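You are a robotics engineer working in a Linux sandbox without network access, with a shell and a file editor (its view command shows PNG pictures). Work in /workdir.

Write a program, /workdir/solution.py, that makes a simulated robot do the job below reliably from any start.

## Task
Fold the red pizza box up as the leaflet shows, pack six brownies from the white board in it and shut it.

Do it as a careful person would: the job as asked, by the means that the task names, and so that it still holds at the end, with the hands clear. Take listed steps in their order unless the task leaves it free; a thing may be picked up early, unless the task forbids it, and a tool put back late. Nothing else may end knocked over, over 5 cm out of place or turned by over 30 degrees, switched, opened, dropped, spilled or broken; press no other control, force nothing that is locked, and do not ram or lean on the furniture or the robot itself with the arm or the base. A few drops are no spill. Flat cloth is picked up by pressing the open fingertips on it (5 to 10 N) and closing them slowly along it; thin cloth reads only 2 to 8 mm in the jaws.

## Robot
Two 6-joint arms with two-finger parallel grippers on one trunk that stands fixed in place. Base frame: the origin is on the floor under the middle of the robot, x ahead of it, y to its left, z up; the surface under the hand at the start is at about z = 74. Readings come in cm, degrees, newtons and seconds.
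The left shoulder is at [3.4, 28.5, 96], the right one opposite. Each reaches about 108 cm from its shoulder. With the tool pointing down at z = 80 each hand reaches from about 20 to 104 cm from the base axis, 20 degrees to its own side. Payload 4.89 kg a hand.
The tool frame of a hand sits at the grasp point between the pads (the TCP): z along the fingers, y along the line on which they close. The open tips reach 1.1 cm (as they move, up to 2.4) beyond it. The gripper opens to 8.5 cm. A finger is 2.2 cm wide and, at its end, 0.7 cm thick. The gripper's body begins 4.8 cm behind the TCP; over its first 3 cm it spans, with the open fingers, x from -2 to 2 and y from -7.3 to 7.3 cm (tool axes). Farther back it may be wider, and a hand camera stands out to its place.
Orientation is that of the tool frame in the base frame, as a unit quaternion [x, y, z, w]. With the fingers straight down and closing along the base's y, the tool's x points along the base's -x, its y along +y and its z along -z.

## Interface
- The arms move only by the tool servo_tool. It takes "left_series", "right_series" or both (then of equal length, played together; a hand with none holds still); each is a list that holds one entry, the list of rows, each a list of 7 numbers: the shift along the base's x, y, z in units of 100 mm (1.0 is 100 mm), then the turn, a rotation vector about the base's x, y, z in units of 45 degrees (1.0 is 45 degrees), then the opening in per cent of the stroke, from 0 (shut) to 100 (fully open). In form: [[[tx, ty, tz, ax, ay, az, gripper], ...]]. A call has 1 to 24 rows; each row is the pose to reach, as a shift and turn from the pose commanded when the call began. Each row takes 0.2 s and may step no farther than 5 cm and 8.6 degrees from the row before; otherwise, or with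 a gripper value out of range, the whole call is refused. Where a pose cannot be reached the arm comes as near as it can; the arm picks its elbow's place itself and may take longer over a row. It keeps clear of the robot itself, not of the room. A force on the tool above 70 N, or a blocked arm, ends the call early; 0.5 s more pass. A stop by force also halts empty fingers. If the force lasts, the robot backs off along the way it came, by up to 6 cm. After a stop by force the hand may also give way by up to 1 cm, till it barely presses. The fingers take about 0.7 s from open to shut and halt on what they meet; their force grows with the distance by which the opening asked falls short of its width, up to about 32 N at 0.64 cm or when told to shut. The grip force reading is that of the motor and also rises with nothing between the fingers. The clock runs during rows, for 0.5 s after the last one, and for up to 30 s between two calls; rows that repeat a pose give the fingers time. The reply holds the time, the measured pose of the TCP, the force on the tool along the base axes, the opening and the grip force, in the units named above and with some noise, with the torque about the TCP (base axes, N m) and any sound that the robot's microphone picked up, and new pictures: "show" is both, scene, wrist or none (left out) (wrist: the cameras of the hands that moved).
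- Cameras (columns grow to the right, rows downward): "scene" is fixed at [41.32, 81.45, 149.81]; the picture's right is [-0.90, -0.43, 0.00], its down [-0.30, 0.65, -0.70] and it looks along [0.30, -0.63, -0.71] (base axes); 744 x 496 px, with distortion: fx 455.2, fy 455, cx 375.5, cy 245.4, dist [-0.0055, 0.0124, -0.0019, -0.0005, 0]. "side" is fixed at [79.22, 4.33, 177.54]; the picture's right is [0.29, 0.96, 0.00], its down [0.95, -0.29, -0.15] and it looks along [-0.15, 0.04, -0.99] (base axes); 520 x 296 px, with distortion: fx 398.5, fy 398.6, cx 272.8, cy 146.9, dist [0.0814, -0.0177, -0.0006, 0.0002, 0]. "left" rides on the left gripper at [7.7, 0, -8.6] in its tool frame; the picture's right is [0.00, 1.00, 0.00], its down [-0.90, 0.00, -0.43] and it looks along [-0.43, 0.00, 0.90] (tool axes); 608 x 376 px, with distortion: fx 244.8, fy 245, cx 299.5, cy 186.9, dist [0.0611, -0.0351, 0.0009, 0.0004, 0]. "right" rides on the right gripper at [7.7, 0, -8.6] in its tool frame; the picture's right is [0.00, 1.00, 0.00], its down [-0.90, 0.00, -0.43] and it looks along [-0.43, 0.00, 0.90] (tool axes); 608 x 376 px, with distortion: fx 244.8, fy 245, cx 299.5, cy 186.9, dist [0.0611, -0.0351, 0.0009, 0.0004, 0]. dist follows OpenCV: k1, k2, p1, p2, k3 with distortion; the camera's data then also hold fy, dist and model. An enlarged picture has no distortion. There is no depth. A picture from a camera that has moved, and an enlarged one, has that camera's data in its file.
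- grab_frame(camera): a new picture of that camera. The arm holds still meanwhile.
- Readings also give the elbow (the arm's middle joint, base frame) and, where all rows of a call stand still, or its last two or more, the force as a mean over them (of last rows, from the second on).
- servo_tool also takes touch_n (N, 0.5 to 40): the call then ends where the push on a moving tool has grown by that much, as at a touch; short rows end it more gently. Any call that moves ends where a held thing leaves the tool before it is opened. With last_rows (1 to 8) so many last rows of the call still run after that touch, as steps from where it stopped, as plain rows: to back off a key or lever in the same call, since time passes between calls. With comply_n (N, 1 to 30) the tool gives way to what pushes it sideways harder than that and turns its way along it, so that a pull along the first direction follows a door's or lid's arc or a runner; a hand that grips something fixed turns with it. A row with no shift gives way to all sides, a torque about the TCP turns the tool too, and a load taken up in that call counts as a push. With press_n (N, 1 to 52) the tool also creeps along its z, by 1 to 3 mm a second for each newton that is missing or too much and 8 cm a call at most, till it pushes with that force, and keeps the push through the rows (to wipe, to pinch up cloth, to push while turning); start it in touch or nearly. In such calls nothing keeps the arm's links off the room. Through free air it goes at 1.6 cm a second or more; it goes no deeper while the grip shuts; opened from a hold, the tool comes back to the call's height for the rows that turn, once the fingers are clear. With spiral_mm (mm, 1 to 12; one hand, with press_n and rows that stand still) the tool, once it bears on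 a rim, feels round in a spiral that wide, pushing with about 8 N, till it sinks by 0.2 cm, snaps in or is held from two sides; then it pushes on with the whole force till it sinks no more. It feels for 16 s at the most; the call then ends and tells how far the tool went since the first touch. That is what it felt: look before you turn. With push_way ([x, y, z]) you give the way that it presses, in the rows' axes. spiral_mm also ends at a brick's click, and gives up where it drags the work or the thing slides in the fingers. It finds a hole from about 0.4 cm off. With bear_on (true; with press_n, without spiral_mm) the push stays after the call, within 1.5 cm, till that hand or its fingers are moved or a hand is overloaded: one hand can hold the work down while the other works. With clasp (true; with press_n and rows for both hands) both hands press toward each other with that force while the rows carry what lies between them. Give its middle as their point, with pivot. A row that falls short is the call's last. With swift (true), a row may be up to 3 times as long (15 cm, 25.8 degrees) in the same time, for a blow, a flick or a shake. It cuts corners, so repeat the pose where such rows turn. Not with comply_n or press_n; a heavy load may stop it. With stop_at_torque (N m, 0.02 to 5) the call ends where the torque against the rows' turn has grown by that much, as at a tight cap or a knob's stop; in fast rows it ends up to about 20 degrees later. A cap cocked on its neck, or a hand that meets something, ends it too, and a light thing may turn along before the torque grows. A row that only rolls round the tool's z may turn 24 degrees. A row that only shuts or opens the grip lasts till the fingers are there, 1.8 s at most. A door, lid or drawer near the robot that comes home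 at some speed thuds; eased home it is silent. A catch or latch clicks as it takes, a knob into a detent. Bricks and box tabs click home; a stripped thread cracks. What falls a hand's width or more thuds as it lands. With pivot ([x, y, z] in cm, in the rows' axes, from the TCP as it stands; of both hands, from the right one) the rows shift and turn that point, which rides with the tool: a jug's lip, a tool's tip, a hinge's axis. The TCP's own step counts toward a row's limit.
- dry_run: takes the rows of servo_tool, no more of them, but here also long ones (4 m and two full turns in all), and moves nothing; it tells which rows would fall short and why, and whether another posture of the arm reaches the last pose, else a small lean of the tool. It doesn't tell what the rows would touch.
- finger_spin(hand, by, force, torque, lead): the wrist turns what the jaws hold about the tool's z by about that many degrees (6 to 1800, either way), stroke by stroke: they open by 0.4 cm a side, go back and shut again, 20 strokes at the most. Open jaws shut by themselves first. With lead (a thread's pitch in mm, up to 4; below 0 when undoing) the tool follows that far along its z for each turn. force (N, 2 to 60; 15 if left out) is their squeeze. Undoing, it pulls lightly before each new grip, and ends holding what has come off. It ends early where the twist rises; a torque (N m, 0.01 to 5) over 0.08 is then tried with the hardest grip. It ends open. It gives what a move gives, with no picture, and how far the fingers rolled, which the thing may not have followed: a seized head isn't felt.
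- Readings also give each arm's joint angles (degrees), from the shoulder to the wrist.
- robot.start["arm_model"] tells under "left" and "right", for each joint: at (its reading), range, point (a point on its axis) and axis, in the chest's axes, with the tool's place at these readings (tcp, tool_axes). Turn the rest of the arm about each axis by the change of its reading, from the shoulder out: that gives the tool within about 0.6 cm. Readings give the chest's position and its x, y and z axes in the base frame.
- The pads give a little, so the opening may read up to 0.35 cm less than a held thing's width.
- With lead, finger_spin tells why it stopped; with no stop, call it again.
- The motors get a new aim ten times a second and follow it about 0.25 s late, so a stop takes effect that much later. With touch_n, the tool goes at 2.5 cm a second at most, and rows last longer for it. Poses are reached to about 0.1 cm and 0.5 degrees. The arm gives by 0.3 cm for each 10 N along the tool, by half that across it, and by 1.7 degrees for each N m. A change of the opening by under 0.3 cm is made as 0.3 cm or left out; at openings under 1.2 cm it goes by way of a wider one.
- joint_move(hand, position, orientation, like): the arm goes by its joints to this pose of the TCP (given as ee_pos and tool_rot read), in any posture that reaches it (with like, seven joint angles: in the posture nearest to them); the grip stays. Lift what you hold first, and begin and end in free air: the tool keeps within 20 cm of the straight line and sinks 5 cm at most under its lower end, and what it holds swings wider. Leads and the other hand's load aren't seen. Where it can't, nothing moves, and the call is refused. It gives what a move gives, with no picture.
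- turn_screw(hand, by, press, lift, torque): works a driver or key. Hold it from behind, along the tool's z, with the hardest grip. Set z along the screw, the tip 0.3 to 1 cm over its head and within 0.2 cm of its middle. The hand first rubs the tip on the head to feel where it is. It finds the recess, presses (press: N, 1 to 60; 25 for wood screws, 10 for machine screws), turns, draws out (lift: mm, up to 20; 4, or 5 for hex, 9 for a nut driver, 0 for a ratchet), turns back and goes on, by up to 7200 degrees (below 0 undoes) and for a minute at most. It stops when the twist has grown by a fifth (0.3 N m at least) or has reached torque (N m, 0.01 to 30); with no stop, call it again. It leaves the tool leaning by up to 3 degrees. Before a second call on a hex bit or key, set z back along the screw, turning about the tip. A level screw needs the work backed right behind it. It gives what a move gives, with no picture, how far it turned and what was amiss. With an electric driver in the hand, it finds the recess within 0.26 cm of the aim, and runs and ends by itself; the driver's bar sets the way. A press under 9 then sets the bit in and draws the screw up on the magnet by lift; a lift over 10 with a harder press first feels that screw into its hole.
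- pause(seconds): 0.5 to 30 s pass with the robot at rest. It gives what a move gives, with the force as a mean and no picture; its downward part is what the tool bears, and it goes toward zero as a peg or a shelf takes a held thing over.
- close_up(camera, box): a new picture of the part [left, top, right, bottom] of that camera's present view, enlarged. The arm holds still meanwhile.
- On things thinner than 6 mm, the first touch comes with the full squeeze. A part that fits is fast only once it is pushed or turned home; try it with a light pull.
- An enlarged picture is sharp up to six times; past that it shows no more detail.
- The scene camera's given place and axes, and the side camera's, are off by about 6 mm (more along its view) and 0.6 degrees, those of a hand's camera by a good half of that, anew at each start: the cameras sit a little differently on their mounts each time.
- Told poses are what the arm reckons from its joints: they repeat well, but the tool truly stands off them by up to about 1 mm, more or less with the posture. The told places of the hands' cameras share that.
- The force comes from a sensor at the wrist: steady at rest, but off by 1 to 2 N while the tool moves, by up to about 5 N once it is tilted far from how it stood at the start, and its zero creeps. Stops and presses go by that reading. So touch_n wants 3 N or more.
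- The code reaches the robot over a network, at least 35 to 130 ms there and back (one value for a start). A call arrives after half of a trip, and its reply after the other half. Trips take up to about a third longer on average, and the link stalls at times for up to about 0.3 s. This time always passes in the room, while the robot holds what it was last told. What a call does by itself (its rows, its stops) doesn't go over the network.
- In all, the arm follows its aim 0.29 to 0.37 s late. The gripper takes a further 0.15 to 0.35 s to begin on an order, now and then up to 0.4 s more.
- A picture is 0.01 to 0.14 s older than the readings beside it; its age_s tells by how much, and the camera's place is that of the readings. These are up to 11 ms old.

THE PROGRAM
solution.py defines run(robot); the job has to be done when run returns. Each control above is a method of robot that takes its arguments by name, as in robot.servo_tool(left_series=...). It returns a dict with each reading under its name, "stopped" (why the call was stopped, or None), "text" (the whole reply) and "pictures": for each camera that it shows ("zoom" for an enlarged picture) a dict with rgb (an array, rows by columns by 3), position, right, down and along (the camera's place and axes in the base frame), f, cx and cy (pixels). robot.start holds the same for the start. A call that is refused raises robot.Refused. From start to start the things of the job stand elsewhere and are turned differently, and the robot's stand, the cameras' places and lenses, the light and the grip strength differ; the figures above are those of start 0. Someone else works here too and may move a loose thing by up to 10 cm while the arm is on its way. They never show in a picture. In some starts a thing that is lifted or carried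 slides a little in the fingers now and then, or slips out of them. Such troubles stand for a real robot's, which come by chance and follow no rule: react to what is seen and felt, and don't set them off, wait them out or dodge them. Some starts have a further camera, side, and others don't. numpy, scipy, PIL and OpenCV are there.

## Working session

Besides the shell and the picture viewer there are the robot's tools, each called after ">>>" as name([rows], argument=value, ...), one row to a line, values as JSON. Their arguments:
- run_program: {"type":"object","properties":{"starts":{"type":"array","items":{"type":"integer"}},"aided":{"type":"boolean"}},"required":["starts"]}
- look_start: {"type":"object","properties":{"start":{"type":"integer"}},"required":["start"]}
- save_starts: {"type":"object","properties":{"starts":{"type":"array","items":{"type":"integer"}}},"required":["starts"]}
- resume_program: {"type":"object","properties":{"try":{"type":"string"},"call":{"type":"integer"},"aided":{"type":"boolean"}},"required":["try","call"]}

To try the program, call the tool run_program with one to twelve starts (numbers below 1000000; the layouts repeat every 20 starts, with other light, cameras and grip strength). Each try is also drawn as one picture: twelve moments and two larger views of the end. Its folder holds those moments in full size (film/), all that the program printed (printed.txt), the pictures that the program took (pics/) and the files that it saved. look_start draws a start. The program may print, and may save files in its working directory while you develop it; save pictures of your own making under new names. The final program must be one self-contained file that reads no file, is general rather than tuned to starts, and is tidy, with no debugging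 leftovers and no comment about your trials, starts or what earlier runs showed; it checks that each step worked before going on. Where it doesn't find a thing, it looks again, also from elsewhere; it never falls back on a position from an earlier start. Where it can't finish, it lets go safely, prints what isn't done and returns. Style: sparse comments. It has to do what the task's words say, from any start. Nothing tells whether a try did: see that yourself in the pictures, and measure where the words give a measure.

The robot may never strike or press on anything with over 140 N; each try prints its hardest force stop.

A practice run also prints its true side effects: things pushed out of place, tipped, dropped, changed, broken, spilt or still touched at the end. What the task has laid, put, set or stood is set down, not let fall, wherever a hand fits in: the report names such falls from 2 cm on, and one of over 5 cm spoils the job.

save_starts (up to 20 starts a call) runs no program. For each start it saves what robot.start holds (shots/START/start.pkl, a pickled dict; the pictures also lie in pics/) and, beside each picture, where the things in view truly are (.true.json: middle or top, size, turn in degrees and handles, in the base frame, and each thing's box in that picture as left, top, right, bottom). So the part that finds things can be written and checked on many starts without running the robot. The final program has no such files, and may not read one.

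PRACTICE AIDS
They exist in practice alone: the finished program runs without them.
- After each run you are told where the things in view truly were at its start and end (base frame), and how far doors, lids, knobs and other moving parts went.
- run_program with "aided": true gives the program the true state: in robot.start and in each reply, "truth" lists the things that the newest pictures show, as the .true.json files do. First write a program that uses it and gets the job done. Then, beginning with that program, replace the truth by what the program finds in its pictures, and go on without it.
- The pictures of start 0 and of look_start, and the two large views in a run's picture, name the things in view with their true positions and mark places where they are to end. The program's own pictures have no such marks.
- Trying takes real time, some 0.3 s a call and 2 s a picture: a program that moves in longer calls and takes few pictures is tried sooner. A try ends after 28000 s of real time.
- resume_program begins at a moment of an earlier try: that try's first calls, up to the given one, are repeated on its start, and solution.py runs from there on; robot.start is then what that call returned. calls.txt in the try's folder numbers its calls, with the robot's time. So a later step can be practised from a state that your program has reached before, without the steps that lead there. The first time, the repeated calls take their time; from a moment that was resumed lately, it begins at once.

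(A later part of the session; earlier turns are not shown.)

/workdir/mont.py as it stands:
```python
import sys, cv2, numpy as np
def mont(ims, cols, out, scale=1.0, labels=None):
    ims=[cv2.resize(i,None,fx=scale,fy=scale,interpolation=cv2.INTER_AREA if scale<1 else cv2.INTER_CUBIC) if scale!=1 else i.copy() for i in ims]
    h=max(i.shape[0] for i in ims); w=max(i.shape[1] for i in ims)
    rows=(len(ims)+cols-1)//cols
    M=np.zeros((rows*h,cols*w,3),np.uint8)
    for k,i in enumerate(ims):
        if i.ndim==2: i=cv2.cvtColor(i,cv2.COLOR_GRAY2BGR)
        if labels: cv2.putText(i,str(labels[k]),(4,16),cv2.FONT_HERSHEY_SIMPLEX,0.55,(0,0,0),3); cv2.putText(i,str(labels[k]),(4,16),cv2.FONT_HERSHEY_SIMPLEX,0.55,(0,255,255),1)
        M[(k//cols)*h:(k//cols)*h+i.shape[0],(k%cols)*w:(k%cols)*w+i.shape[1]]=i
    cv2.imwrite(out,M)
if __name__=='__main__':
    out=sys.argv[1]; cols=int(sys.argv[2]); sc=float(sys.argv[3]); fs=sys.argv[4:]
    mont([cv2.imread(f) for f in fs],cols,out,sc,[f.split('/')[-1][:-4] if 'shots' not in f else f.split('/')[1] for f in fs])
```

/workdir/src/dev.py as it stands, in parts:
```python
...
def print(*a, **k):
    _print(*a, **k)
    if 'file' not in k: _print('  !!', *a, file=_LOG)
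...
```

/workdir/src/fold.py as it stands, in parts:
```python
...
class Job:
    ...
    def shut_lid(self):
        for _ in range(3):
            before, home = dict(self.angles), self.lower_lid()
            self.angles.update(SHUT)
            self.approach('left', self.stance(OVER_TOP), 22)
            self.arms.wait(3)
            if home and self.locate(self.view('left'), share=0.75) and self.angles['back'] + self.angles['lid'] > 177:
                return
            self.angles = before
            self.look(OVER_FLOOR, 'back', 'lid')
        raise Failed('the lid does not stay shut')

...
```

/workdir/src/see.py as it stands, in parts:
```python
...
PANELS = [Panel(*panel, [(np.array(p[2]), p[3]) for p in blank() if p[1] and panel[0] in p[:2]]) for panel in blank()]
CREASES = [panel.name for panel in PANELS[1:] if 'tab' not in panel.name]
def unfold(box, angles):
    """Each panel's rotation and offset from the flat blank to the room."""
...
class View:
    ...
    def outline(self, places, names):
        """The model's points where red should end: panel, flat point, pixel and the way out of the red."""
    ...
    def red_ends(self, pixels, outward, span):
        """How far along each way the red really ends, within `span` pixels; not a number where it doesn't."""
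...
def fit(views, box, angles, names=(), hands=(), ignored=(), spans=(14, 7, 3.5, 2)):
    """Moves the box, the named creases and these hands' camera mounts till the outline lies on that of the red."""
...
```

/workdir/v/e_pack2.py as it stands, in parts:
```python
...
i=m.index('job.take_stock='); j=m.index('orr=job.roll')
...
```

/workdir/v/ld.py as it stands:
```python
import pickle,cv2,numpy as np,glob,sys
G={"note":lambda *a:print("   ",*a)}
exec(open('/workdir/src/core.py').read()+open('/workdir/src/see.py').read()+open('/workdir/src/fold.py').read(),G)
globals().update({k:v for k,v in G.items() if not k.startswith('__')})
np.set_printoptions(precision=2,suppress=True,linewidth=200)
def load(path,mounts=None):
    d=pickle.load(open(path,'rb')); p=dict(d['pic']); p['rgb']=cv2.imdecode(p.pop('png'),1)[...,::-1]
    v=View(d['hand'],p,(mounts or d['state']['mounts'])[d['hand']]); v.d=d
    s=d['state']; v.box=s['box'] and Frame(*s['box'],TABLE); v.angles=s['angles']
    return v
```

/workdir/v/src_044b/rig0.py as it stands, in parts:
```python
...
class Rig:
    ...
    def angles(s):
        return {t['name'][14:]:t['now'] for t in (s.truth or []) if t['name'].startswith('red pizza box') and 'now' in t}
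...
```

```bash
cd /workdir && cut -c1-210 runs/047_start13/log.txt | head -130; ls runs/047_start13/*.jpg
```

```text
546 look#1 r [47.92  1.82] 0.1 q=98/107=0.92 d=0.06 err=[0.12 0.02] 0.1 
    packed [(0.75, 'top', [5.3, -2.6]), (0.73, 'top', [5.3, 4.1]), (0.69, 'top', [0.0, 4.2]), (0.57, 'top', [-5.3, 4.2]), (0.9, 'side', [-7.7, -2.2]), (0.93, 'bottom', [-3.0, -3.9])]
    over 0.91 side [40.37 -0.68 74.3 ] [ 0.1  -0.25  0.  ] 180.0
    hover 0 5.4 []
554 ground r tip=[-7.47 -2.42  0.3 ] F=[0.5 0.8 1.4] op=5.4 gf=0.2 oF=[ 1. -2. -4.] stopped in row 15 (right hand): the force on the tool change
558 brownie r tip=[-7.5  -2.45  0.78] F=[0.4 0.7 0.5] op=4.0 gf=1.1 oF=[ 1. -3. -4.] 
    nut []
564 look#6 r [50.8  -1.19] 32.2 q=4/91=0.04 d=4.31 err=[ 3.   -2.99] 32.2 
567 set r tip=[ -2.41 -20.76   1.59] F=[ 0.1  0.8 -0.7] op=4.0 gf=1.4 oF=[ 1. -2. -3.] 
    [1] before: flap=100 ([47.8, 1.8, 74.1], 0.0, 0)
574 brownie r tip=[ -2.43 -20.57   2.72] F=[-1.4 -1.1  0.3] op=4.03 gf=1.3 oF=[ 1. -2. -3.] 
578 rolled r tip=[ -2.43 -21.26   2.33] F=[2.2 5.2 1.7] op=4.03 gf=1.6 oF=[ 1. -2. -3.] 
    [2] rolled: flap=100 ([47.8, 1.8, 74.1], 0.0, 0)
586 look#8 r [47.9   1.87] 0.1 q=99/105=0.94 d=0.06 err=[0.1  0.07] 0.1 
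    packed [(0.75, 'top', [5.4, -2.6]), (0.71, 'top', [0.0, 4.2]), (0.71, 'top', [5.4, 4.1]), (0.55, 'top', [-5.3, 4.1]), (0.93, 'bottom', [-3.0, -3.9])]
    waiting [(0.61, 'top', [-2.5, -20.6, 1.0])]
    over 0.95 bottom [44.99 -1.85 74.3 ] [0.1  0.15 0.  ] 180.0
    hover 0 6.2 []
595 ground r tip=[-2.96 -3.7   0.51] F=[-0.6  1.2  0.5] op=6.19 gf=0.0 oF=[ 1. -2. -3.] stopped in row 15 (right hand): the force on the tool change
598 brownie r tip=[-2.94 -3.74  1.06] F=[ 0.4  0.5 -0.1] op=4.17 gf=1.0 oF=[ 1. -2. -3.] 
    nut []
604 look#14 r [47.71  1.95] 0.3 q=24/59=0.41 d=0.39 err=[-0.09  0.15] 0.3 
608 set r tip=[  5.43 -22.82   1.99] F=[-0.2  0.6 -0.9] op=4.17 gf=1.3 oF=[ 0. -2. -3.] stopped in row 10 (right hand): the force on the tool change
    [3] before: flap=100 ([47.8, 1.8, 74.1], 0.0, 0)
616 brownie r tip=[  5.33 -22.5    1.96] F=[-0.6 -1.3 -0.2] op=4.2 gf=1.8 oF=[ 1. -2. -3.] 
621 rolled r tip=[  5.42 -23.17   3.21] F=[2.8 4.4 2.5] op=4.12 gf=1.5 oF=[ 1. -2. -3.] 
    [4] rolled: flap=100 ([47.8, 1.8, 74.1], 0.0, 0)
628 look#16 r [47.93  1.86] 0.1 q=100/105=0.95 d=0.06 err=[0.13 0.06] 0.1 
    packed [(0.74, 'top', [5.4, -2.6]), (0.71, 'top', [5.3, 4.1]), (0.71, 'top', [0.0, 4.2]), (0.53, 'top', [-5.3, 4.2])]
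    waiting [(0.62, 'top', [-2.5, -20.6, 1.0]), (0.91, 'side', [5.7, -22.1, 0.3])]
    over 0.45586962 top [ 45.45 -18.62  75.  ] [0.03 0.15 0.  ] 0.0
    hover 0 6.2 [array([5.22, 1.77]), array([-0.37,  0.03])]
636 ground r tip=[ -2.58 -20.55   1.22] F=[-2.2  1.6  8. ] op=5.24 gf=0.2 oF=[ 1. -2. -3.] stopped in row 14 (right hand): the force on the tool change
640 brownie r tip=[ -2.53 -20.5    1.74] F=[ 0.7  1.2 -0.1] op=4.2 gf=1.5 oF=[ 1. -3. -3.] 
    nut [array([0.19, 0.27])]
    nut [array([0.27, 0.2 ])]
    nut [array([0.27, 0.23]), array([-3.92,  0.11])]
644 look#22 r [48.   1.8] 0.0 q=96/147=0.65 d=0.04 err=[0.2 0. ] 0.0 
    nut [array([0.23, 0.22])]
648 set r tip=[-5.4  -2.55  1.07] F=[-0.7  0.8  0.6] op=4.17 gf=0.9 oF=[ 1. -2. -3.] stopped in row 11 (right hand): the force on the tool change
651 look#24 r [47.89  1.83] 0.1 q=103/109=0.94 d=0.06 err=[0.09 0.03] 0.1 
    packed [(0.77, 'top', [5.3, -2.6]), (0.74, 'top', [5.3, 4.0]), (0.69, 'top', [0.0, 4.1]), (0.66, 'top', [-5.2, -2.5]), (0.57, 'top', [-5.3, 4.2])]
    waiting [(0.89, 'side', [5.7, -22.0, 0.3])]
    over 0.99 side [ 53.16 -20.18  74.3 ] [-0.45  0.    0.  ] 90.0
    hover 0 6.2 [array([ 1.19, -0.01])]
661 ground r tip=[  5.29 -22.02   0.99] F=[0.8 0.3 0.7] op=6.24 gf=0.0 oF=[ 0. -2. -3.] stopped in row 14 (right hand): the force on the tool change
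665 brownie r tip=[  5.27 -22.03   1.52] F=[ 0.2  0.4 -0.4] op=4.2 gf=1.1 oF=[ 0. -3. -3.] 
    nut [array([1.33, 0.04])]
668 look#30 r [47.14  3.51] -0.2 q=21/60=0.35 d=0.30 err=[-0.66  1.71] -0.2 
671 set r tip=[ -2.42 -20.84   1.54] F=[-0.2 -0.2  0.2] op=4.2 gf=0.6 oF=[ 0. -2. -3.] 
    [5] before: flap=100 ([47.8, 1.8, 74.1], 0.0, 0)
679 brownie r tip=[ -2.37 -20.56   2.72] F=[-0.1 -1.5 -0.3] op=4.03 gf=1.9 oF=[ 1. -2. -3.] 
683 rolled r tip=[ -2.41 -21.28   2.28] F=[2.1 4.4 2.5] op=4.09 gf=1.8 oF=[ 1. -3. -3.] 
    [6] rolled: flap=100 ([47.8, 1.8, 74.1], 0.0, 0)
690 look#32 r [47.88  1.85] 0.1 q=100/107=0.93 d=0.06 err=[0.08 0.05] 0.1 
    packed [(0.73, 'top', [5.3, 4.1]), (0.73, 'top', [5.3, -2.6]), (0.69, 'top', [-0.0, 4.2]), (0.64, 'top', [-5.2, -2.5]), (0.56, 'top', [-5.4, 4.2])]
    waiting [(0.61, 'top', [-2.5, -20.6, 1.0])]
    over 0.49026382 top [ 45.49 -18.67  75.  ] [0.06 0.12 0.  ] 0.0
    hover 0 6.2 []
    over 0.5203595 top [ 44.95 -24.75  75.  ] [-0.54 -6.07  0.  ] -1.5
    over 0.5438827 top [ 44.82 -24.87  75.  ] [-0.13 -0.12  0.  ] 0.0
    hover 0 6.2 [array([-0.22,  0.1 ])]
702 ground r tip=[ -3.08 -26.76   1.  ] F=[0.6 0.2 1.5] op=6.24 gf=1.0 oF=[ 1. -2. -3.] stopped in row 14 (right hand): the force on the tool change
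705 brownie r tip=[ -3.09 -26.76   1.48] F=[ 0.7  0.2 -0.3] op=4.2 gf=1.7 oF=[ 1. -2. -3.] 
    nut [array([0.01, 0.22])]
    slid 707.9 [ -0.13 -14.5    6.29]
    nut []
  !! brownie: it slipped from the fingers
711 look#41 r [47.92  1.88] 0.0 q=100/105=0.95 d=0.06 err=[0.12 0.08] 0.0 
    packed [(0.75, 'top', [5.4, -2.6]), (0.71, 'top', [5.3, 4.1]), (0.71, 'top', [0.0, 4.2]), (0.66, 'top', [-5.2, -2.5]), (0.55, 'top', [-5.4, 4.2])]
    waiting [(0.51, 'top', [-1.4, -19.3, 1.0])]
    over 0.4121341 top [ 46.63 -17.28  75.  ] [0.06 0.19 0.  ] 0.0
    hover 0 6.2 [array([-0.21, -0.02])]
720 ground r tip=[ -1.26 -19.14   0.99] F=[ 0.7 -0.1  1.8] op=6.24 gf=0.2 oF=[ 1. -2. -3.] stopped in row 14 (right hand): the force on the tool change
723 brownie r tip=[ -1.35 -19.19   1.52] F=[0.6 0.6 0.1] op=4.2 gf=1.1 oF=[ 1. -3. -3.] 
    nut [array([-0.05,  0.18])]
    nut [array([-0.02,  0.24])]
    nut [array([5.12, 0.23]), array([0.02, 0.24])]
727 look#47 r [47.91  1.83] -0.0 q=66/98=0.67 d=0.04 err=[0.11 0.03] -0.0 
    nut [array([5.28, 0.24]), array([0.05, 0.2 ]), array([-5.72,  0.1 ])]
730 set r tip=[-0.08 -2.57  0.93] F=[ 0.2  0.1 -0.1] op=4.2 gf=1.4 oF=[ 1. -2. -3.] 
734 look#49 r [47.91  1.83] 0.1 q=101/106=0.95 d=0.06 err=[0.11 0.03] 0.1 
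    packed [(0.78, 'top', [-0.1, -2.5]), (0.75, 'top', [5.3, -2.6]), (0.72, 'top', [-5.3, -2.5]), (0.72, 'top', [0.0, 4.1]), (0.71, 'top', [5.3, 4.0]), (0.52, 'top', [-5.4, 4.1])]
737 look#50 r [47.91  1.82] 0.1 q=99/105=0.94 d=0.06 err=[0.11 0.02] 0.1 
742 lid up l tip=[-0.07  7.99 15.99] F=[ 1.1 -0.5 -1.8] op=0.0 gf=24.2 oF=[-2. -2. -0.] 
    [7] cradled: FWg=58 lid=22 flap=100 NWg=59 FBE=91 back=89 ([47.9, 1.8, 74.1], -1.0, 0)
748 squeezed l tip=[ 6.87  5.62 15.2 ] F=[ 6.2 -1.1 -1.8] op=4.87 gf=2.9 oF=[-10.  -1.   0.] 
748 squeezed r tip=[-9.93  3.94 14.92] F=[-10.1  -1.5   0. ] op=0.0 gf=24.0 oF=[ 6. -1. -2.] 
    [8] squeezed: FWg=97 NWg=108 lid=23 flap=100 FBE=91 NBE=90 ([47.5, 1.7, 74.1], -1.0, 0)
751 carried l tip=[ 6.64 -0.81  9.14] F=[ 3.6 -0.6  1.9] op=4.93 gf=2.7 oF=[-8. -2. -1.] 
751 carried r tip=[-9.87 -2.03  7.75] F=[-8.  -2.1 -0.7] op=0.0 gf=24.4 oF=[ 4. -1.  2.] 
    [9] carried: FWg=98 NWg=108 lid=64 flap=100 FBE=91 ([47.6, 1.2, 74.2], -1.0, 0)
    [10] over: lid=64 flap=100 NWg=87 FWg=87 back=90 ([48.2, 1.2, 74.1], -1.0, 0)
760 lid down l tip=[-0.08 -2.28  5.03] F=[ 0.7 -0.3  3.2] op=0.0 gf=23.7 oF=[-2. -2. -1.] 
762 pressed l tip=[-0.06 -2.24  4.8 ] F=[-1.2  0.9 10.6] op=0.0 gf=23.9 oF=[-2. -2. -1.] 
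    [11] pressed: lid=92 flap=100 NWg=88 FWg=88 ([48.2, 1.2, 74.1], -1.0, 0)
775 look#51 l [48.48  1.29] -1.0 q=86/109=0.79 d=0.07 err=[0.18 0.09] 0.0 
    [12] end: lid=92 back=90 NBE=90 FBE=91 NWg=88 ([48.3, 1.2, 74.1], -1.0, 0)
runs/047_start13/s01_before.jpg
runs/047_start13/s02_rolled.jpg
runs/047_start13/s03_before.jpg
runs/047_start13/s04_rolled.jpg
runs/047_start13/s05_before.jpg
runs/047_start13/s06_rolled.jpg
runs/047_start13/s07_cradled.jpg
runs/047_start13/s08_squeezed.jpg
runs/047_start13/s09_carried.jpg
runs/047_start13/s10_over.jpg
runs/047_start13/s11_pressed.jpg
runs/047_start13/s12_end.jpg
```

```bash
cd /workdir && for d in runs/04[24]_start*; do echo -n "$d: "; grep -A1 "pressed:" $d/log.txt | grep look | tail -1 | cut -c1-140; echo; done | grep -v '^$'; python3 mont.py /tmp/m.png 3 0.6 runs/047_start13/s0[1-6]*.jpg
```

```text
runs/042_start0: 589 look#70 l [63.15  9.57] -1.0 q=86/109=0.79 d=0.07 err=[ 0.15 -0.03] 0.0 
runs/042_start11: 613 look#73 l [63.21 13.27] -1.5 q=90/112=0.80 d=0.07 err=[0.21 0.07] 0.5 
runs/042_start12: 
runs/042_start13: 
runs/042_start14: 574 look#70 l [46.86 13.09] -1.7 q=87/112=0.78 d=0.07 err=[ 0.16 -0.01] -0.7 
runs/042_start18: 
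runs/042_start2: 530 look#66 l [48.59  2.62] -1.2 q=88/112=0.79 d=0.07 err=[0.29 0.02] -0.2 
runs/042_start3: 544 look#68 l [52.9  6. ] -2.1 q=88/112=0.79 d=0.07 err=[ 0.2 -0. ] -0.1 
runs/042_start4: 541 look#69 l [63.51  4.43] -2.0 q=94/112=0.84 d=0.07 err=[ 0.31 -0.07] -0.0 lid=92/86
runs/042_start5: 583 look#73 l [63.09  1.67] -2.3 q=87/112=0.78 d=0.07 err=[ 0.29 -0.13] -0.3 
runs/042_start6: 555 look#69 l [53.18  9.41] -1.7 q=89/112=0.79 d=0.07 err=[0.28 0.01] 0.3 
runs/042_start7: 
runs/044_start1: 646 look#94 l [53.34 16.23] -0.6 q=88/112=0.79 d=0.07 err=[ 0.24 -0.17] 0.4 
runs/044_start10: 600 look#83 l [53.09  9.5 ] -1.3 q=90/112=0.80 d=0.07 err=[ 0.19 -0.1 ] -0.3 
runs/044_start12: 549 look#78 l [59.34  4.05] -0.7 q=90/110=0.82 d=0.07 err=[0.14 0.05] 0.3 
runs/044_start13: 
runs/044_start15: 602 look#80 l [53.14 12.2 ] -1.3 q=89/112=0.79 d=0.07 err=[0.24 0.  ] -0.3 
runs/044_start16: 572 look#79 l [46.56  8.73] -2.3 q=90/112=0.80 d=0.07 err=[0.16 0.03] -0.3 top=92/82
runs/044_start17: 560 look#83 l [52.93 13.59] -1.7 q=87/112=0.78 d=0.07 err=[0.23 0.09] 0.3 
runs/044_start18: 711 look#88 l [47.28 18.14] -1.5 q=87/112=0.78 d=0.07 err=[ 0.18 -0.06] -0.5 top=92/84
runs/044_start19: 593 look#93 l [58.2  11.93] -3.3 q=91/112=0.81 d=0.07 err=[ 0.2  -0.07] -0.3 
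runs/044_start4: 627 look#98 l [63.19  4.17] -1.9 q=88/112=0.79 d=0.07 err=[ 0.29 -0.03] 0.1 
runs/044_start8: 569 look#81 l [48.49 13.55] -1.3 q=88/112=0.79 d=0.07 err=[0.19 0.05] -0.3 
runs/044_start9: 610 look#81 l [48.7   4.38] -1.4 q=88/111=0.79 d=0.07 err=[ 0.2  -0.12] -0.4 
```

View /tmp/m.png

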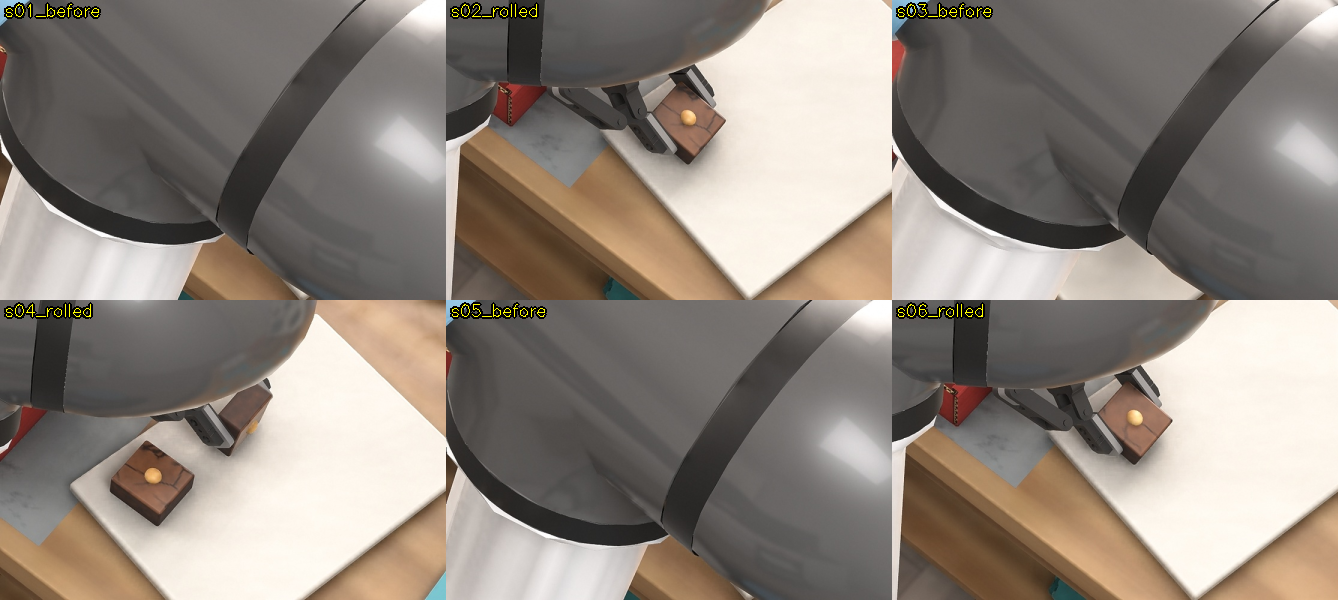

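```bash
cd /workdir/v && cat > t_shut.py <<'E'
from ld import *
ims=[]
for s,n in ((1,94),(18,88)):
    v=load(f'../runs/044_start{s}/view{n:03d}.pkl')
    springy=[k for k in CREASES if v.angles[k] and k not in v.d['state']['fixed']]
    m=fit([v],v.box,v.angles,springy)
    print(m.agreeing,m.expected,{k:round(float(m.angles[k]),1) for k in springy})
    owner,flat,pix,out=v.outline(unfold(m.box,m.angles),[p.name for p in PANELS])
    way=v.red_ends(pix,out,2); ok=np.abs(way)<1.3
    print({PANELS[k].name:(int(ok[owner==k].sum()),int((owner==k).sum())) for k in set(owner)})
    im=cv2.resize(v.picture['rgb'][...,::-1].copy(),None,fx=3,fy=3,interpolation=cv2.INTER_CUBIC)
    for p,o in zip(pix,ok): cv2.circle(im,tuple((p*3+1).astype(int)),2,(0,255,0) if o else (255,0,0),-1)
    lo=np.maximum(pix.min(0)*3-40,0).astype(int); ims.append(im[lo[1]:lo[1]+680,lo[0]:lo[0]+680])
h=min(i.shape[0] for i in ims); cv2.imwrite('/tmp/m.png',np.hstack([i[:h] for i in ims]))
E
python3 t_shut.py
```

```text
88 112 {'back': 89.7, 'lid': 91.6, 'flap': 102.1, 'near back ear': 91.1, 'near wing': 88.0, 'far back ear': 91.4, 'far wing': 88.0}
{'front': (22, 22), 'top': (20, 20), 'back': (23, 23), 'lid': (1, 3), 'near wall': (22, 22), 'far wall': (0, 22)}
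87 112 {'back': 89.8, 'lid': 91.6, 'flap': 101.3, 'near back ear': 90.1, 'near wing': 88.0, 'far back ear': 90.6, 'far wing': 88.0}
{'front': (22, 22), 'top': (20, 20), 'back': (22, 23), 'lid': (1, 3), 'near wall': (22, 22), 'far wall': (0, 22)}
```

View /tmp/m.png

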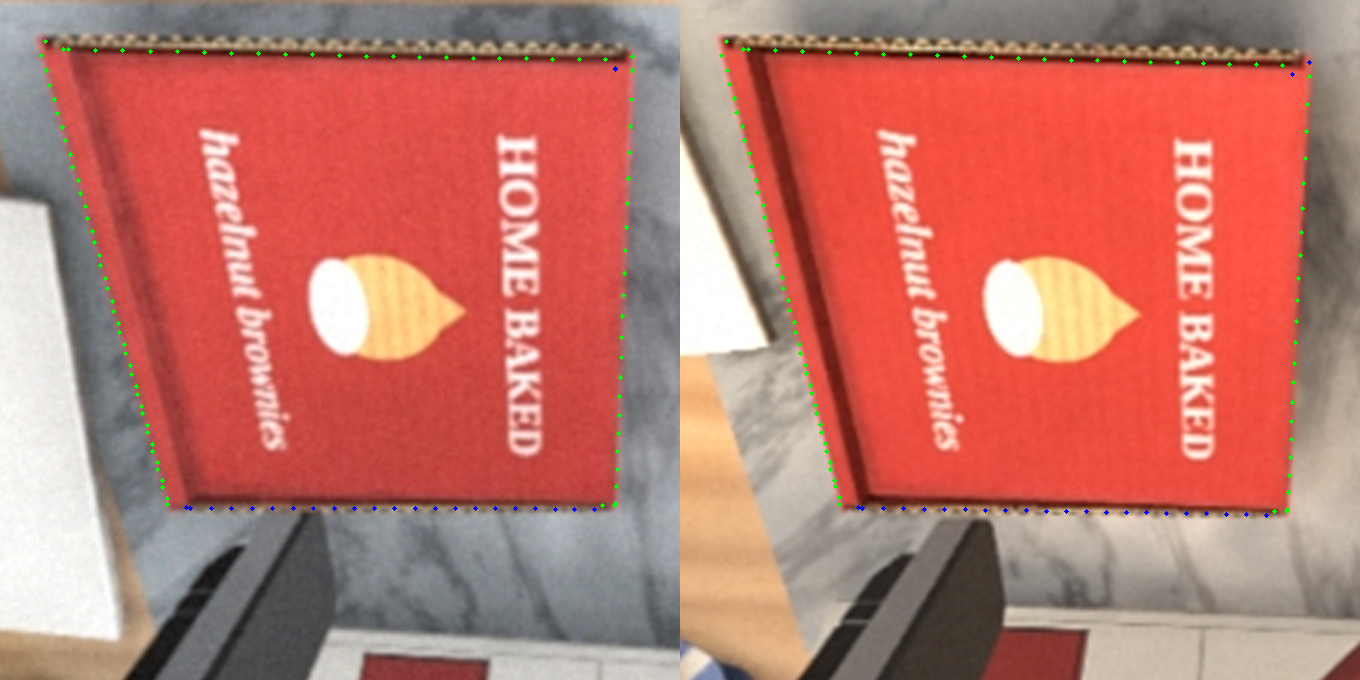

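```bash
cd /workdir && sed -i "s/share=0.75/share=0.7/" src/fold.py && ./b.sh m0 && rm -rf v/src_048 && cp -r src v/src_048
```

```text
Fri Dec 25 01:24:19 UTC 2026
```

>>> run_program(starts=[27,33,36,38,39,21,34,20,22,25,31,23], aided=true)

```text
start 27: the program ran to its end; ended at 590 s after 372 calls; force stops 0; side effects: none; picture: runs/048_start27/film.png
truly, at the start (base frame, cm): red pizza box middle [56.3, 21.9, 74.1], turned 31.0 degrees; brownie middle [61.0, -23.2, 76.2], turned 89.0 degrees; red pizza box inside top [56.2, 22.1, 74.3], turned 31.0 degrees; brownie middle [68.9, -24.1, 76.2], turned 80.0 degrees; brownie middle [53.9, -14.4, 76.2], turned 82.0 degrees; brownie middle [61.8, -15.3, 76.2], turned 86.0 degrees; brownie middle [53.0, -22.4, 76.2], turned 79.0 degrees; brownie middle [69.8, -16.1, 76.2], turned 87.0 degrees; leaflet middle [85.2, 17.6, 87.3], turned -88.0 degrees; skinning box lid middle [57.0, -37.5, 75.7], turned -180.0 degrees; skinning box front clip middle [57.0, -30.1, 74.6], turned to 0.0 degrees (shut 0.0, open 90.0); skinning box back clip middle [57.0, -44.9, 74.6], turned to 0.0 degrees (shut 0.0, open 90.0); red pizza box right side middle [66.7, 28.1, 74.1], turned to 0.0 degrees (shut 90.0, open 0.0); skinning box left clip middle [67.3, -37.5, 74.6], turned to 0.0 degrees (shut 0.0, open 90.0); skinning box right clip middle [46.7, -37.5, 74.6], turned to 0.0 degrees (shut 0.0, open 90.0); red pizza box right front ear middle [73.1, 17.1, 74.1], turned to -0.0 degrees (shut 90.0, open 0.0)
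truly, at the end (base frame, cm): red pizza box middle [52.8, 5.3, 74.1], turned -3.0 degrees; brownie middle [58.5, 9.2, 75.5], turned 87.0 degrees; red pizza box inside top [52.8, 5.5, 74.3], turned -3.0 degrees; brownie middle [47.8, 9.7, 75.5], turned 87.0 degrees; brownie middle [53.0, 9.4, 75.5], turned 87.0 degrees; brownie middle [58.2, 2.2, 75.5], turned 87.0 degrees; brownie middle [47.4, 2.7, 75.5], turned 87.0 degrees; brownie middle [52.8, 2.5, 75.5], turned 87.0 degrees; red pizza box lid middle [52.8, 5.7, 78.6], turned to 91.6 degrees (shut 90.0, open 0.0); red pizza box back wall middle [53.3, 15.4, 76.6], turned to 90.5 degrees (shut 90.0, open 0.0); red pizza box left back ear middle [46.3, 15.4, 76.6], turned to 90.3 degrees (shut 90.0, open 0.0); red pizza box left front ear middle [45.6, -4.2, 76.6], turned to 89.6 degrees (shut 90.0, open 0.0); red pizza box wall top middle [52.3, -4.6, 78.9], turned to 92.1 degrees (shut 90.0, open 0.0); red pizza box right back ear middle [60.2, 14.7, 76.6], turned to 91.0 degrees (shut 90.0, open 0.0); red pizza box left lid wing middle [43.6, 5.9, 76.7], turned to 87.8 degrees (shut 90.0, open 0.0); red pizza box front wall middle [52.3, -4.9, 76.6], turned to 89.4 degrees (shut 90.0, open 0.0)
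truly, parts that move: skinning box front clip turns from 0 (shut) to 90 (open) degrees: 0 at the start, 0 to 0 on the way, 0 at the end; skinning box back clip turns from 0 (shut) to 90 (open) degrees: 0 at the start, 0 to 0 on the way, 0 at the end; red pizza box right side turns from 90 (shut) to 0 (open) degrees: 0 at the start, 0 to 129.5 on the way, 89.4 at the end; skinning box left clip turns from 0 (shut) to 90 (open) degrees: 0 at the start, 0 to 0 on the way, 0 at the end; skinning box right clip turns from 0 (shut) to 90 (open) degrees: 0 at the start, 0 to 0 on the way, 0 at the end; red pizza box right front ear turns from 90 (shut) to 0 (open) degrees: -0 at the start, -0 to 137.1 on the way, 89.6 at the end; red pizza box left back ear turns from 90 (shut) to 0 (open) degrees: 0 at the start, 0 to 158.7 on the way, 90.3 at the end; red pizza box back wall turns from 90 (shut) to 0 (open) degrees: -0 at the start, -0.2 to 90.5 on the way, 90.5 at the end
near wall: the edge slipped off the finger
The box is folded, packed with six brownies and shut.

start 33: the program ran to its end; ended at 598 s after 367 calls; force stops 0; side effects: none; picture: runs/048_start33/film.png
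truly, at the start (base frame, cm): red pizza box middle [52.8, 15.4, 74.2], turned -17.0 degrees; brownie middle [45.3, -19.1, 76.2], turned 75.0 degrees; red pizza box inside top [52.8, 15.5, 74.3], turned -17.0 degrees; brownie middle [59.2, -30.5, 76.2], turned 73.0 degrees; brownie middle [43.6, -26.9, 76.2], turned 72.0 degrees; brownie middle [51.4, -28.7, 76.2], turned 82.0 degrees; brownie middle [53.1, -20.9, 76.2], turned 79.0 degrees; brownie middle [60.9, -22.7, 76.2], turned 80.0 degrees; skinning box front clip middle [52.0, -40.1, 74.6], turned to 0.0 degrees (shut 0.0, open 90.0); skinning box lid middle [52.0, -47.5, 75.7], turned -180.0 degrees; skinning box right clip middle [41.7, -47.5, 74.6], turned to 0.0 degrees (shut 0.0, open 90.0); skinning box left clip middle [62.4, -47.5, 74.6], turned to 0.0 degrees (shut 0.0, open 90.0); skinning box back clip middle [52.0, -54.8, 74.6], turned to 0.0 degrees (shut 0.0, open 90.0); white board middle [52.3, -24.8, 74.5], turned -103.0 degrees; leaflet middle [79.6, 7.1, 87.3], turned -93.0 degrees; red pizza box right side middle [64.4, 11.9, 74.2], turned to -0.0 degrees (shut 90.0, open 0.0)
truly, at the end (base frame, cm): red pizza box middle [47.6, 1.3, 74.1], turned -2.0 degrees; brownie middle [53.2, 5.3, 75.5], turned 88.0 degrees; red pizza box inside top [47.6, 1.5, 74.3], turned -2.0 degrees; brownie middle [42.5, 5.6, 75.5], turned 88.0 degrees; brownie middle [47.7, 5.4, 75.5], turned 88.0 degrees; brownie middle [53.2, -1.4, 75.5], turned 89.0 degrees; brownie middle [42.3, -1.2, 75.5], turned 88.0 degrees; brownie middle [47.6, -1.3, 75.5], turned 88.0 degrees; red pizza box left front ear middle [40.6, -8.3, 76.6], turned to 89.6 degrees (shut 90.0, open 0.0); red pizza box wall top middle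 [47.3, -8.5, 79.0], turned to 82.9 degrees (shut 90.0, open 0.0); red pizza box lid middle [47.7, 1.8, 78.6], turned to 91.7 degrees (shut 90.0, open 0.0); red pizza box back wall middle [48.0, 11.5, 76.6], turned to 90.5 degrees (shut 90.0, open 0.0); red pizza box left back ear middle [41.0, 11.4, 76.6], turned to 90.0 degrees (shut 90.0, open 0.0); red pizza box front wall middle [47.3, -8.8, 76.6], turned to 89.4 degrees (shut 90.0, open 0.0); red pizza box inner wall middle [47.4, -8.1, 76.7], turned to 96.2 degrees (shut 90.0, open 0.0); red pizza box lid flap middle [47.4, -7.4, 76.3], turned to 100.3 degrees (shut 90.0, open 0.0)
truly, parts that move: skinning box front clip turns from 0 (shut) to 90 (open) degrees: 0 at the start, 0 to 0 on the way, 0 at the end; skinning box right clip turns from 0 (shut) to 90 (open) degrees: 0 at the start, 0 to 0 on the way, 0 at the end; skinning box left clip turns from 0 (shut) to 90 (open) degrees: 0 at the start, 0 to 0 on the way, 0 at the end; skinning box back clip turns from 0 (shut) to 90 (open) degrees: 0 at the start, 0 to 0 on the way, 0 at the end; red pizza box right side turns from 90 (shut) to 0 (open) degrees: -0 at the start, -0 to 130.3 on the way, 88.8 at the end; red pizza box right front ear turns from 90 (shut) to 0 (open) degrees: -0 at the start, -0 to 135.5 on the way, 89.6 at the end; red pizza box right back ear turns from 90 (shut) to 0 (open) degrees: -0 at the start, -0 to 159.1 on the way, 90.5 at the end; red pizza box left back ear turns from 90 (shut) to 0 (open) degrees: 0 at the start, 0 to 158.1 on the way, 90 at the end
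The box is folded, packed with six brownies and shut.

start 36: the program ran to its end; ended at 696 s after 443 calls; force stops 1, the hardest at 70 N; side effects: none; picture: runs/048_start36/film.png
truly, at the start (base frame, cm): red pizza box middle [48.5, 17.2, 74.1], turned 7.0 degrees; brownie middle [39.7, -11.2, 76.2], turned 80.0 degrees; red pizza box inside top [48.5, 17.3, 74.3], turned 7.0 degrees; brownie middle [38.6, -19.2, 76.2], turned 77.0 degrees; brownie middle [54.4, -21.4, 76.2], turned 78.0 degrees; brownie middle [46.5, -20.3, 76.2], turned 87.0 degrees; brownie middle [47.6, -12.3, 76.2], turned 84.0 degrees; brownie middle [55.5, -13.4, 76.2], turned 85.0 degrees; tea towel middle [75.5, -22.1, 76.0], its own corners [[76.9, -36.7, 74.1], [81.7, -23.0, 74.1], [70.2, -10.9, 74.1], [70.5, -21.1, 76.4]], 21% lying open; skinning box left clip middle [57.3, -37.5, 74.6], turned to 0.0 degrees (shut 0.0, open 90.0); leaflet middle [75.8, 20.3, 87.3], turned -91.0 degrees; leaflet middle [77.4, -62.0, 87.3], turned -90.0 degrees; red pizza box right side middle [60.5, 18.7, 74.1], turned to 0.0 degrees (shut 90.0, open 0.0); red pizza box right front ear middle [62.1, 6.1, 74.1], turned to -0.0 degrees (shut 90.0, open 0.0); red pizza box front wall middle [50.2, 4.7, 74.1], turned to -0.0 degrees (shut 90.0, open 0.0); red pizza box wall top middle [50.5, 2.0, 74.1], turned to -0.0 degrees (shut 90.0, open 0.0)
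truly, at the end (base frame, cm): red pizza box middle [46.9, 8.5, 74.1], turned -1.0 degrees; brownie middle [52.6, 12.5, 75.5], turned 89.0 degrees; red pizza box inside top [46.9, 8.6, 74.3], turned -1.0 degrees; brownie middle [41.7, 12.7, 75.5], turned 89.0 degrees; brownie middle [47.0, 12.6, 75.5], turned -1.0 degrees; brownie middle [52.6, 5.5, 75.5], turned 89.0 degrees; brownie middle [41.6, 5.7, 75.5], turned 89.0 degrees; brownie middle [47.1, 5.6, 75.5], turned 89.0 degrees; red pizza box lid middle [46.9, 8.9, 78.6], turned to 91.6 degrees (shut 90.0, open 0.0); white board middle [47.1, -16.3, 74.5], turned -98.0 degrees; red pizza box back wall middle [47.1, 18.6, 76.6], turned to 90.5 degrees (shut 90.0, open 0.0); red pizza box left back ear middle [40.1, 18.3, 76.6], turned to 91.3 degrees (shut 90.0, open 0.0); red pizza box left front ear middle [40.0, -1.3, 76.6], turned to 89.6 degrees (shut 90.0, open 0.0); red pizza box wall top middle [46.7, -1.4, 78.9], turned to 92.3 degrees (shut 90.0, open 0.0); red pizza box right back ear middle [54.0, 18.1, 76.6], turned to 90.1 degrees (shut 90.0, open 0.0); red pizza box left lid wing middle [37.6, 8.8, 76.7], turned to 87.8 degrees (shut 90.0, open 0.0)
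truly, parts that move: skinning box left clip turns from 0 (shut) to 90 (open) degrees: 0 at the start, 0 to 0 on the way, 0 at the end; red pizza box right side turns from 90 (shut) to 0 (open) degrees: 0 at the start, 0 to 130.2 on the way, 89.4 at the end; red pizza box right front ear turns from 90 (shut) to 0 (open) degrees: -0 at the start, -0 to 134.3 on the way, 89.6 at the end; red pizza box front wall turns from 90 (shut) to 0 (open) degrees: -0 at the start, -0 to 90.6 on the way, 89.4 at the end; red pizza box wall top turns from 90 (shut) to 0 (open) degrees: -0 at the start, -0.7 to 94.6 on the way, 92.3 at the end; red pizza box inner wall turns from 90 (shut) to 0 (open) degrees: 0 at the start, 0 to 124.1 on the way, 86.8 at the end; red pizza box back wall turns from 90 (shut) to 0 (open) degrees: -0 at the start, -0.2 to 90.5 on the way, 90.5 at the end; red pizza box left back ear turns from 90 (shut) to 0 (open) degrees: 0 at the start, 0 to 160.2 on the way, 91.3 at the end
near wall: stopped in row 10 (right hand): the force on the tool passed its limit at 70 N (the readings are from after the stop); the commanded pose is now the measured one
near wing: the finger jammed
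near wing: the finger jammed
near wing: the finger jammed
near wing: the finger jammed
brownie: something is in the way
The box is folded, packed with six brownies and shut.

start 38: the program ran to its end; ended at 589 s after 365 calls; force stops 0; side effects: none; picture: runs/048_start38/film.png
truly, at the start (base frame, cm): red pizza box middle [48.3, 31.7, 74.1], turned -7.0 degrees; brownie middle [46.2, -1.1, 76.2], turned -178.0 degrees; red pizza box inside top [48.3, 31.9, 74.3], turned -7.0 degrees; brownie middle [47.9, -17.0, 76.2], turned -179.0 degrees; brownie middle [47.1, -9.1, 76.2], turned -169.0 degrees; brownie middle [39.1, -9.9, 76.2], turned -172.0 degrees; brownie middle [38.3, -2.0, 76.2], turned -171.0 degrees; brownie middle [40.0, -17.9, 76.2], turned -176.0 degrees; red pizza box right back ear middle [61.7, 42.8, 74.1], turned to 0.0 degrees (shut 90.0, open 0.0); leaflet middle [74.7, 23.6, 87.3], turned -90.0 degrees; red pizza box right side middle [60.3, 30.3, 74.1], turned to 0.0 degrees (shut 90.0, open 0.0); red pizza box back wall middle [49.7, 44.2, 74.1], turned to -0.0 degrees (shut 90.0, open 0.0); red pizza box right lid wing middle [62.1, 55.2, 74.1], turned to 0.0 degrees (shut 90.0, open 0.0); red pizza box lid middle [51.1, 56.2, 74.1], turned to 0.0 degrees (shut 90.0, open 0.0); skinning box front clip middle [47.0, -25.1, 74.6], turned to 0.0 degrees (shut 0.0, open 90.0); yellow t-shirt middle [75.4, 59.7, 77.1], its own corners (two of the hem, then the upper outer ends) [[78.6, 60.8, 74.9], [76.0, 61.5, 74.1], [69.6, 68.3, 74.1], [78.1, 49.7, 74.2]], the middle of its top edge [71.0, 58.0, 74.2], 21% lying open
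truly, at the end (base frame, cm): red pizza box middle [46.9, 17.8, 74.1], turned -3.0 degrees; brownie middle [52.6, 21.8, 75.5], turned 178.0 degrees; red pizza box inside top [46.9, 18.0, 74.3], turned -3.0 degrees; brownie middle [41.8, 22.3, 75.5], turned 177.0 degrees; brownie middle [47.2, 22.1, 75.5], turned 177.0 degrees; brownie middle [52.1, 14.8, 75.5], turned 177.0 degrees; brownie middle [41.5, 15.3, 75.5], turned 177.0 degrees; brownie middle [46.9, 15.0, 75.5], turned 177.0 degrees; white board middle [43.1, -9.5, 74.5], turned 6.0 degrees; red pizza box lid middle [46.9, 18.2, 78.6], turned to 91.6 degrees (shut 90.0, open 0.0); red pizza box back wall middle [47.3, 27.9, 76.6], turned to 90.5 degrees (shut 90.0, open 0.0); red pizza box left back ear middle [40.3, 27.9, 76.6], turned to 90.8 degrees (shut 90.0, open 0.0); red pizza box left front ear middle [39.7, 8.3, 76.6], turned to 89.6 degrees (shut 90.0, open 0.0); red pizza box wall top middle [46.4, 7.9, 78.9], turned to 92.1 degrees (shut 90.0, open 0.0); red pizza box right back ear middle [54.3, 27.3, 76.6], turned to 90.5 degrees (shut 90.0, open 0.0); red pizza box left lid wing middle [37.6, 18.4, 76.7], turned to 87.8 degrees (shut 90.0, open 0.0)
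truly, parts that move: red pizza box right back ear turns from 90 (shut) to 0 (open) degrees: 0 at the start, 0 to 159.1 on the way, 90.5 at the end; red pizza box right side turns from 90 (shut) to 0 (open) degrees: 0 at the start, 0 to 130.9 on the way, 89.4 at the end; red pizza box back wall turns from 90 (shut) to 0 (open) degrees: -0 at the start, -0.2 to 90.5 on the way, 90.5 at the end; red pizza box right lid wing turns from 90 (shut) to 0 (open) degrees: 0 at the start, 0 to 110.2 on the way, 87.8 at the end; red pizza box lid turns from 90 (shut) to 0 (open) degrees: 0 at the start, -0.3 to 91.6 on the way, 91.6 at the end; skinning box front clip turns from 0 (shut) to 90 (open) degrees: 0 at the start, 0 to 0 on the way, 0 at the end; skinning box left clip turns from 0 (shut) to 90 (open) degrees: 0 at the start, 0 to 0 on the way, 0 at the end; red pizza box left side turns from 90 (shut) to 0 (open) degrees: 0 at the start, 0 to 131.7 on the way, 89.4 at the end
near wall: the finger jammed
The box is folded, packed with six brownies and shut.

start 39: the program ran to its end; ended at 602 s after 358 calls; force stops 0; side effects: none; picture: runs/048_start39/film.png
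truly, at the start (base frame, cm): red pizza box middle [63.1, 19.7, 74.1], turned -5.0 degrees; brownie middle [56.5, -18.9, 76.2], turned 98.0 degrees; red pizza box inside top [63.1, 19.9, 74.3], turned -5.0 degrees; brownie middle [70.3, -7.5, 76.2], turned 106.0 degrees; brownie middle [54.7, -11.1, 76.2], turned 101.0 degrees; brownie middle [62.5, -9.3, 76.2], turned 105.0 degrees; brownie middle [64.3, -17.1, 76.2], turned 108.0 degrees; brownie middle [72.1, -15.3, 76.2], turned 99.0 degrees; red pizza box back wall middle [64.2, 32.2, 74.1], turned to -0.0 degrees (shut 90.0, open 0.0); red pizza box left side middle [51.1, 20.7, 74.1], turned to 0.0 degrees (shut 90.0, open 0.0); red pizza box left back ear middle [52.2, 33.2, 74.1], turned to 0.0 degrees (shut 90.0, open 0.0); red pizza box right side middle [75.1, 18.7, 74.1], turned to 0.0 degrees (shut 90.0, open 0.0); red pizza box right back ear middle [76.2, 31.2, 74.1], turned to 0.0 degrees (shut 90.0, open 0.0); red pizza box front wall middle [62.0, 7.2, 74.1], turned to -0.0 degrees (shut 90.0, open 0.0); red pizza box left front ear middle [50.0, 8.0, 74.1], turned to -0.0 degrees (shut 90.0, open 0.0); red pizza box lid middle [65.2, 44.2, 74.1], turned to 0.0 degrees (shut 90.0, open 0.0)
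truly, at the end (base frame, cm): red pizza box middle [57.6, 12.9, 74.1], turned -1.0 degrees; brownie middle [63.3, 17.1, 75.5], turned 89.0 degrees; red pizza box inside top [57.6, 13.1, 74.3], turned -1.0 degrees; brownie middle [52.4, 17.2, 75.5], turned 89.0 degrees; brownie middle [57.9, 17.2, 75.5], turned 89.0 degrees; brownie middle [63.2, 10.1, 75.5], turned 89.0 degrees; brownie middle [52.3, 10.2, 75.5], turned 89.0 degrees; brownie middle [57.7, 10.2, 75.5], turned 89.0 degrees; red pizza box lid middle [57.7, 13.4, 78.6], turned to 91.6 degrees (shut 90.0, open 0.0); red pizza box back wall middle [57.8, 23.1, 76.6], turned to 90.5 degrees (shut 90.0, open 0.0); red pizza box left back ear middle [50.8, 22.8, 76.6], turned to 90.7 degrees (shut 90.0, open 0.0); red pizza box left front ear middle [50.7, 3.2, 76.6], turned to 89.6 degrees (shut 90.0, open 0.0); red pizza box wall top middle [57.5, 3.1, 78.9], turned to 91.6 degrees (shut 90.0, open 0.0); red pizza box right back ear middle [64.8, 22.5, 76.6], turned to 91.9 degrees (shut 90.0, open 0.0); red pizza box left lid wing middle [48.4, 13.3, 76.7], turned to 87.8 degrees (shut 90.0, open 0.0); red pizza box front wall middle [57.5, 2.7, 76.6], turned to 89.4 degrees (shut 90.0, open 0.0)
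truly, parts that move: red pizza box back wall turns from 90 (shut) to 0 (open) degrees: -0 at the start, -0.3 to 90.5 on the way, 90.5 at the end; red pizza box left side turns from 90 (shut) to 0 (open) degrees: 0 at the start, 0 to 131.2 on the way, 89.4 at the end; red pizza box left back ear turns from 90 (shut) to 0 (open) degrees: 0 at the start, 0 to 158.9 on the way, 90.7 at the end; red pizza box right side turns from 90 (shut) to 0 (open) degrees: 0 at the start, 0 to 130.5 on the way, 89.3 at the end; red pizza box right back ear turns from 90 (shut) to 0 (open) degrees: 0 at the start, 0 to 159 on the way, 91.9 at the end; red pizza box front wall turns from 90 (shut) to 0 (open) degrees: -0 at the start, -0 to 91.1 on the way, 89.4 at the end; red pizza box left front ear turns from 90 (shut) to 0 (open) degrees: -0 at the start, -0 to 135.9 on the way, 89.6 at the end; red pizza box lid turns from 90 (shut) to 0 (open) degrees: 0 at the start, -0.3 to 91.6 on the way, 91.6 at the end
The box is folded, packed with six brownies and shut.

start 21: the program ran to its end; ended at 602 s after 386 calls; force stops 0; side effects: none; picture: runs/048_start21/film.png
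truly, at the start (base frame, cm): red pizza box middle [56.5, 30.4, 74.1], turned -3.0 degrees; brownie middle [69.3, -5.4, 76.2], turned 85.0 degrees; red pizza box inside top [56.5, 30.6, 74.3], turned -3.0 degrees; brownie middle [53.5, -3.2, 76.2], turned 80.0 degrees; brownie middle [52.4, -11.1, 76.2], turned 77.0 degrees; brownie middle [68.2, -13.3, 76.2], turned 78.0 degrees; brownie middle [60.3, -12.2, 76.2], turned 87.0 degrees; brownie middle [61.4, -4.3, 76.2], turned 84.0 degrees; red pizza box front wall middle [55.8, 17.9, 74.1], turned to -0.0 degrees (shut 90.0, open 0.0); red pizza box wall top middle [55.7, 15.1, 74.1], turned to -0.0 degrees (shut 90.0, open 0.0); red pizza box left front ear middle [43.8, 18.4, 74.1], turned to -0.0 degrees (shut 90.0, open 0.0); red pizza box inner wall middle [55.5, 12.4, 74.1], turned to 0.0 degrees (shut 90.0, open 0.0); red pizza box left side middle [44.5, 31.1, 74.1], turned to 0.0 degrees (shut 90.0, open 0.0); red pizza box right front ear middle [67.8, 17.0, 74.1], turned to -0.0 degrees (shut 90.0, open 0.0); red pizza box right side middle [68.6, 29.7, 74.1], turned to 0.0 degrees (shut 90.0, open 0.0); skinning box front clip middle [57.0, -25.1, 74.6], turned to 0.0 degrees (shut 0.0, open 90.0)
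truly, at the end (base frame, cm): red pizza box middle [53.1, 16.4, 74.1], turned -2.0 degrees; brownie middle [58.7, 20.4, 75.5], turned 88.0 degrees; red pizza box inside top [53.1, 16.6, 74.3], turned -2.0 degrees; brownie middle [48.1, 20.7, 75.5], turned 89.0 degrees; brownie middle [53.2, 20.5, 75.5], turned 88.0 degrees; brownie middle [58.6, 13.3, 75.5], turned 88.0 degrees; brownie middle [47.8, 13.7, 75.5], turned 88.0 degrees; brownie middle [53.1, 13.6, 75.5], turned 88.0 degrees; red pizza box lid middle [53.1, 16.9, 78.6], turned to 91.7 degrees (shut 90.0, open 0.0); red pizza box back wall middle [53.4, 26.5, 76.6], turned to 90.5 degrees (shut 90.0, open 0.0); red pizza box left back ear middle [46.4, 26.4, 76.6], turned to 90.3 degrees (shut 90.0, open 0.0); red pizza box left front ear middle [46.0, 6.8, 76.6], turned to 89.6 degrees (shut 90.0, open 0.0); red pizza box wall top middle [52.8, 6.5, 78.9], turned to 91.3 degrees (shut 90.0, open 0.0); red pizza box right back ear middle [60.3, 26.0, 76.6], turned to 90.1 degrees (shut 90.0, open 0.0); red pizza box left lid wing middle [43.8, 16.9, 76.7], turned to 87.8 degrees (shut 90.0, open 0.0); red pizza box front wall middle [52.8, 6.2, 76.6], turned to 89.4 degrees (shut 90.0, open 0.0)
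truly, parts that move: red pizza box front wall turns from 90 (shut) to 0 (open) degrees: -0 at the start, -0.1 to 92.8 on the way, 89.4 at the end; red pizza box wall top turns from 90 (shut) to 0 (open) degrees: -0 at the start, -1.4 to 94.5 on the way, 91.3 at the end; red pizza box left front ear turns from 90 (shut) to 0 (open) degrees: -0 at the start, -0.4 to 137.5 on the way, 89.6 at the end; red pizza box inner wall turns from 90 (shut) to 0 (open) degrees: 0 at the start, 0 to 123.8 on the way, 87.9 at the end; red pizza box left side turns from 90 (shut) to 0 (open) degrees: 0 at the start, 0 to 133.9 on the way, 89.4 at the end; red pizza box right front ear turns from 90 (shut) to 0 (open) degrees: -0 at the start, -0 to 135.6 on the way, 89.6 at the end; red pizza box right side turns from 90 (shut) to 0 (open) degrees: 0 at the start, 0 to 130.4 on the way, 89.3 at the end; skinning box front clip turns from 0 (shut) to 90 (open) degrees: 0 at the start, 0 to 0 on the way, 0 at the end
inner: the edge slipped off the finger
brownie: it slipped from the fingers
The box is folded, packed with six brownies and shut.

start 34: the program ran to its end; ended at 593 s after 354 calls; force stops 0; side effects: none; picture: runs/048_start34/film.png
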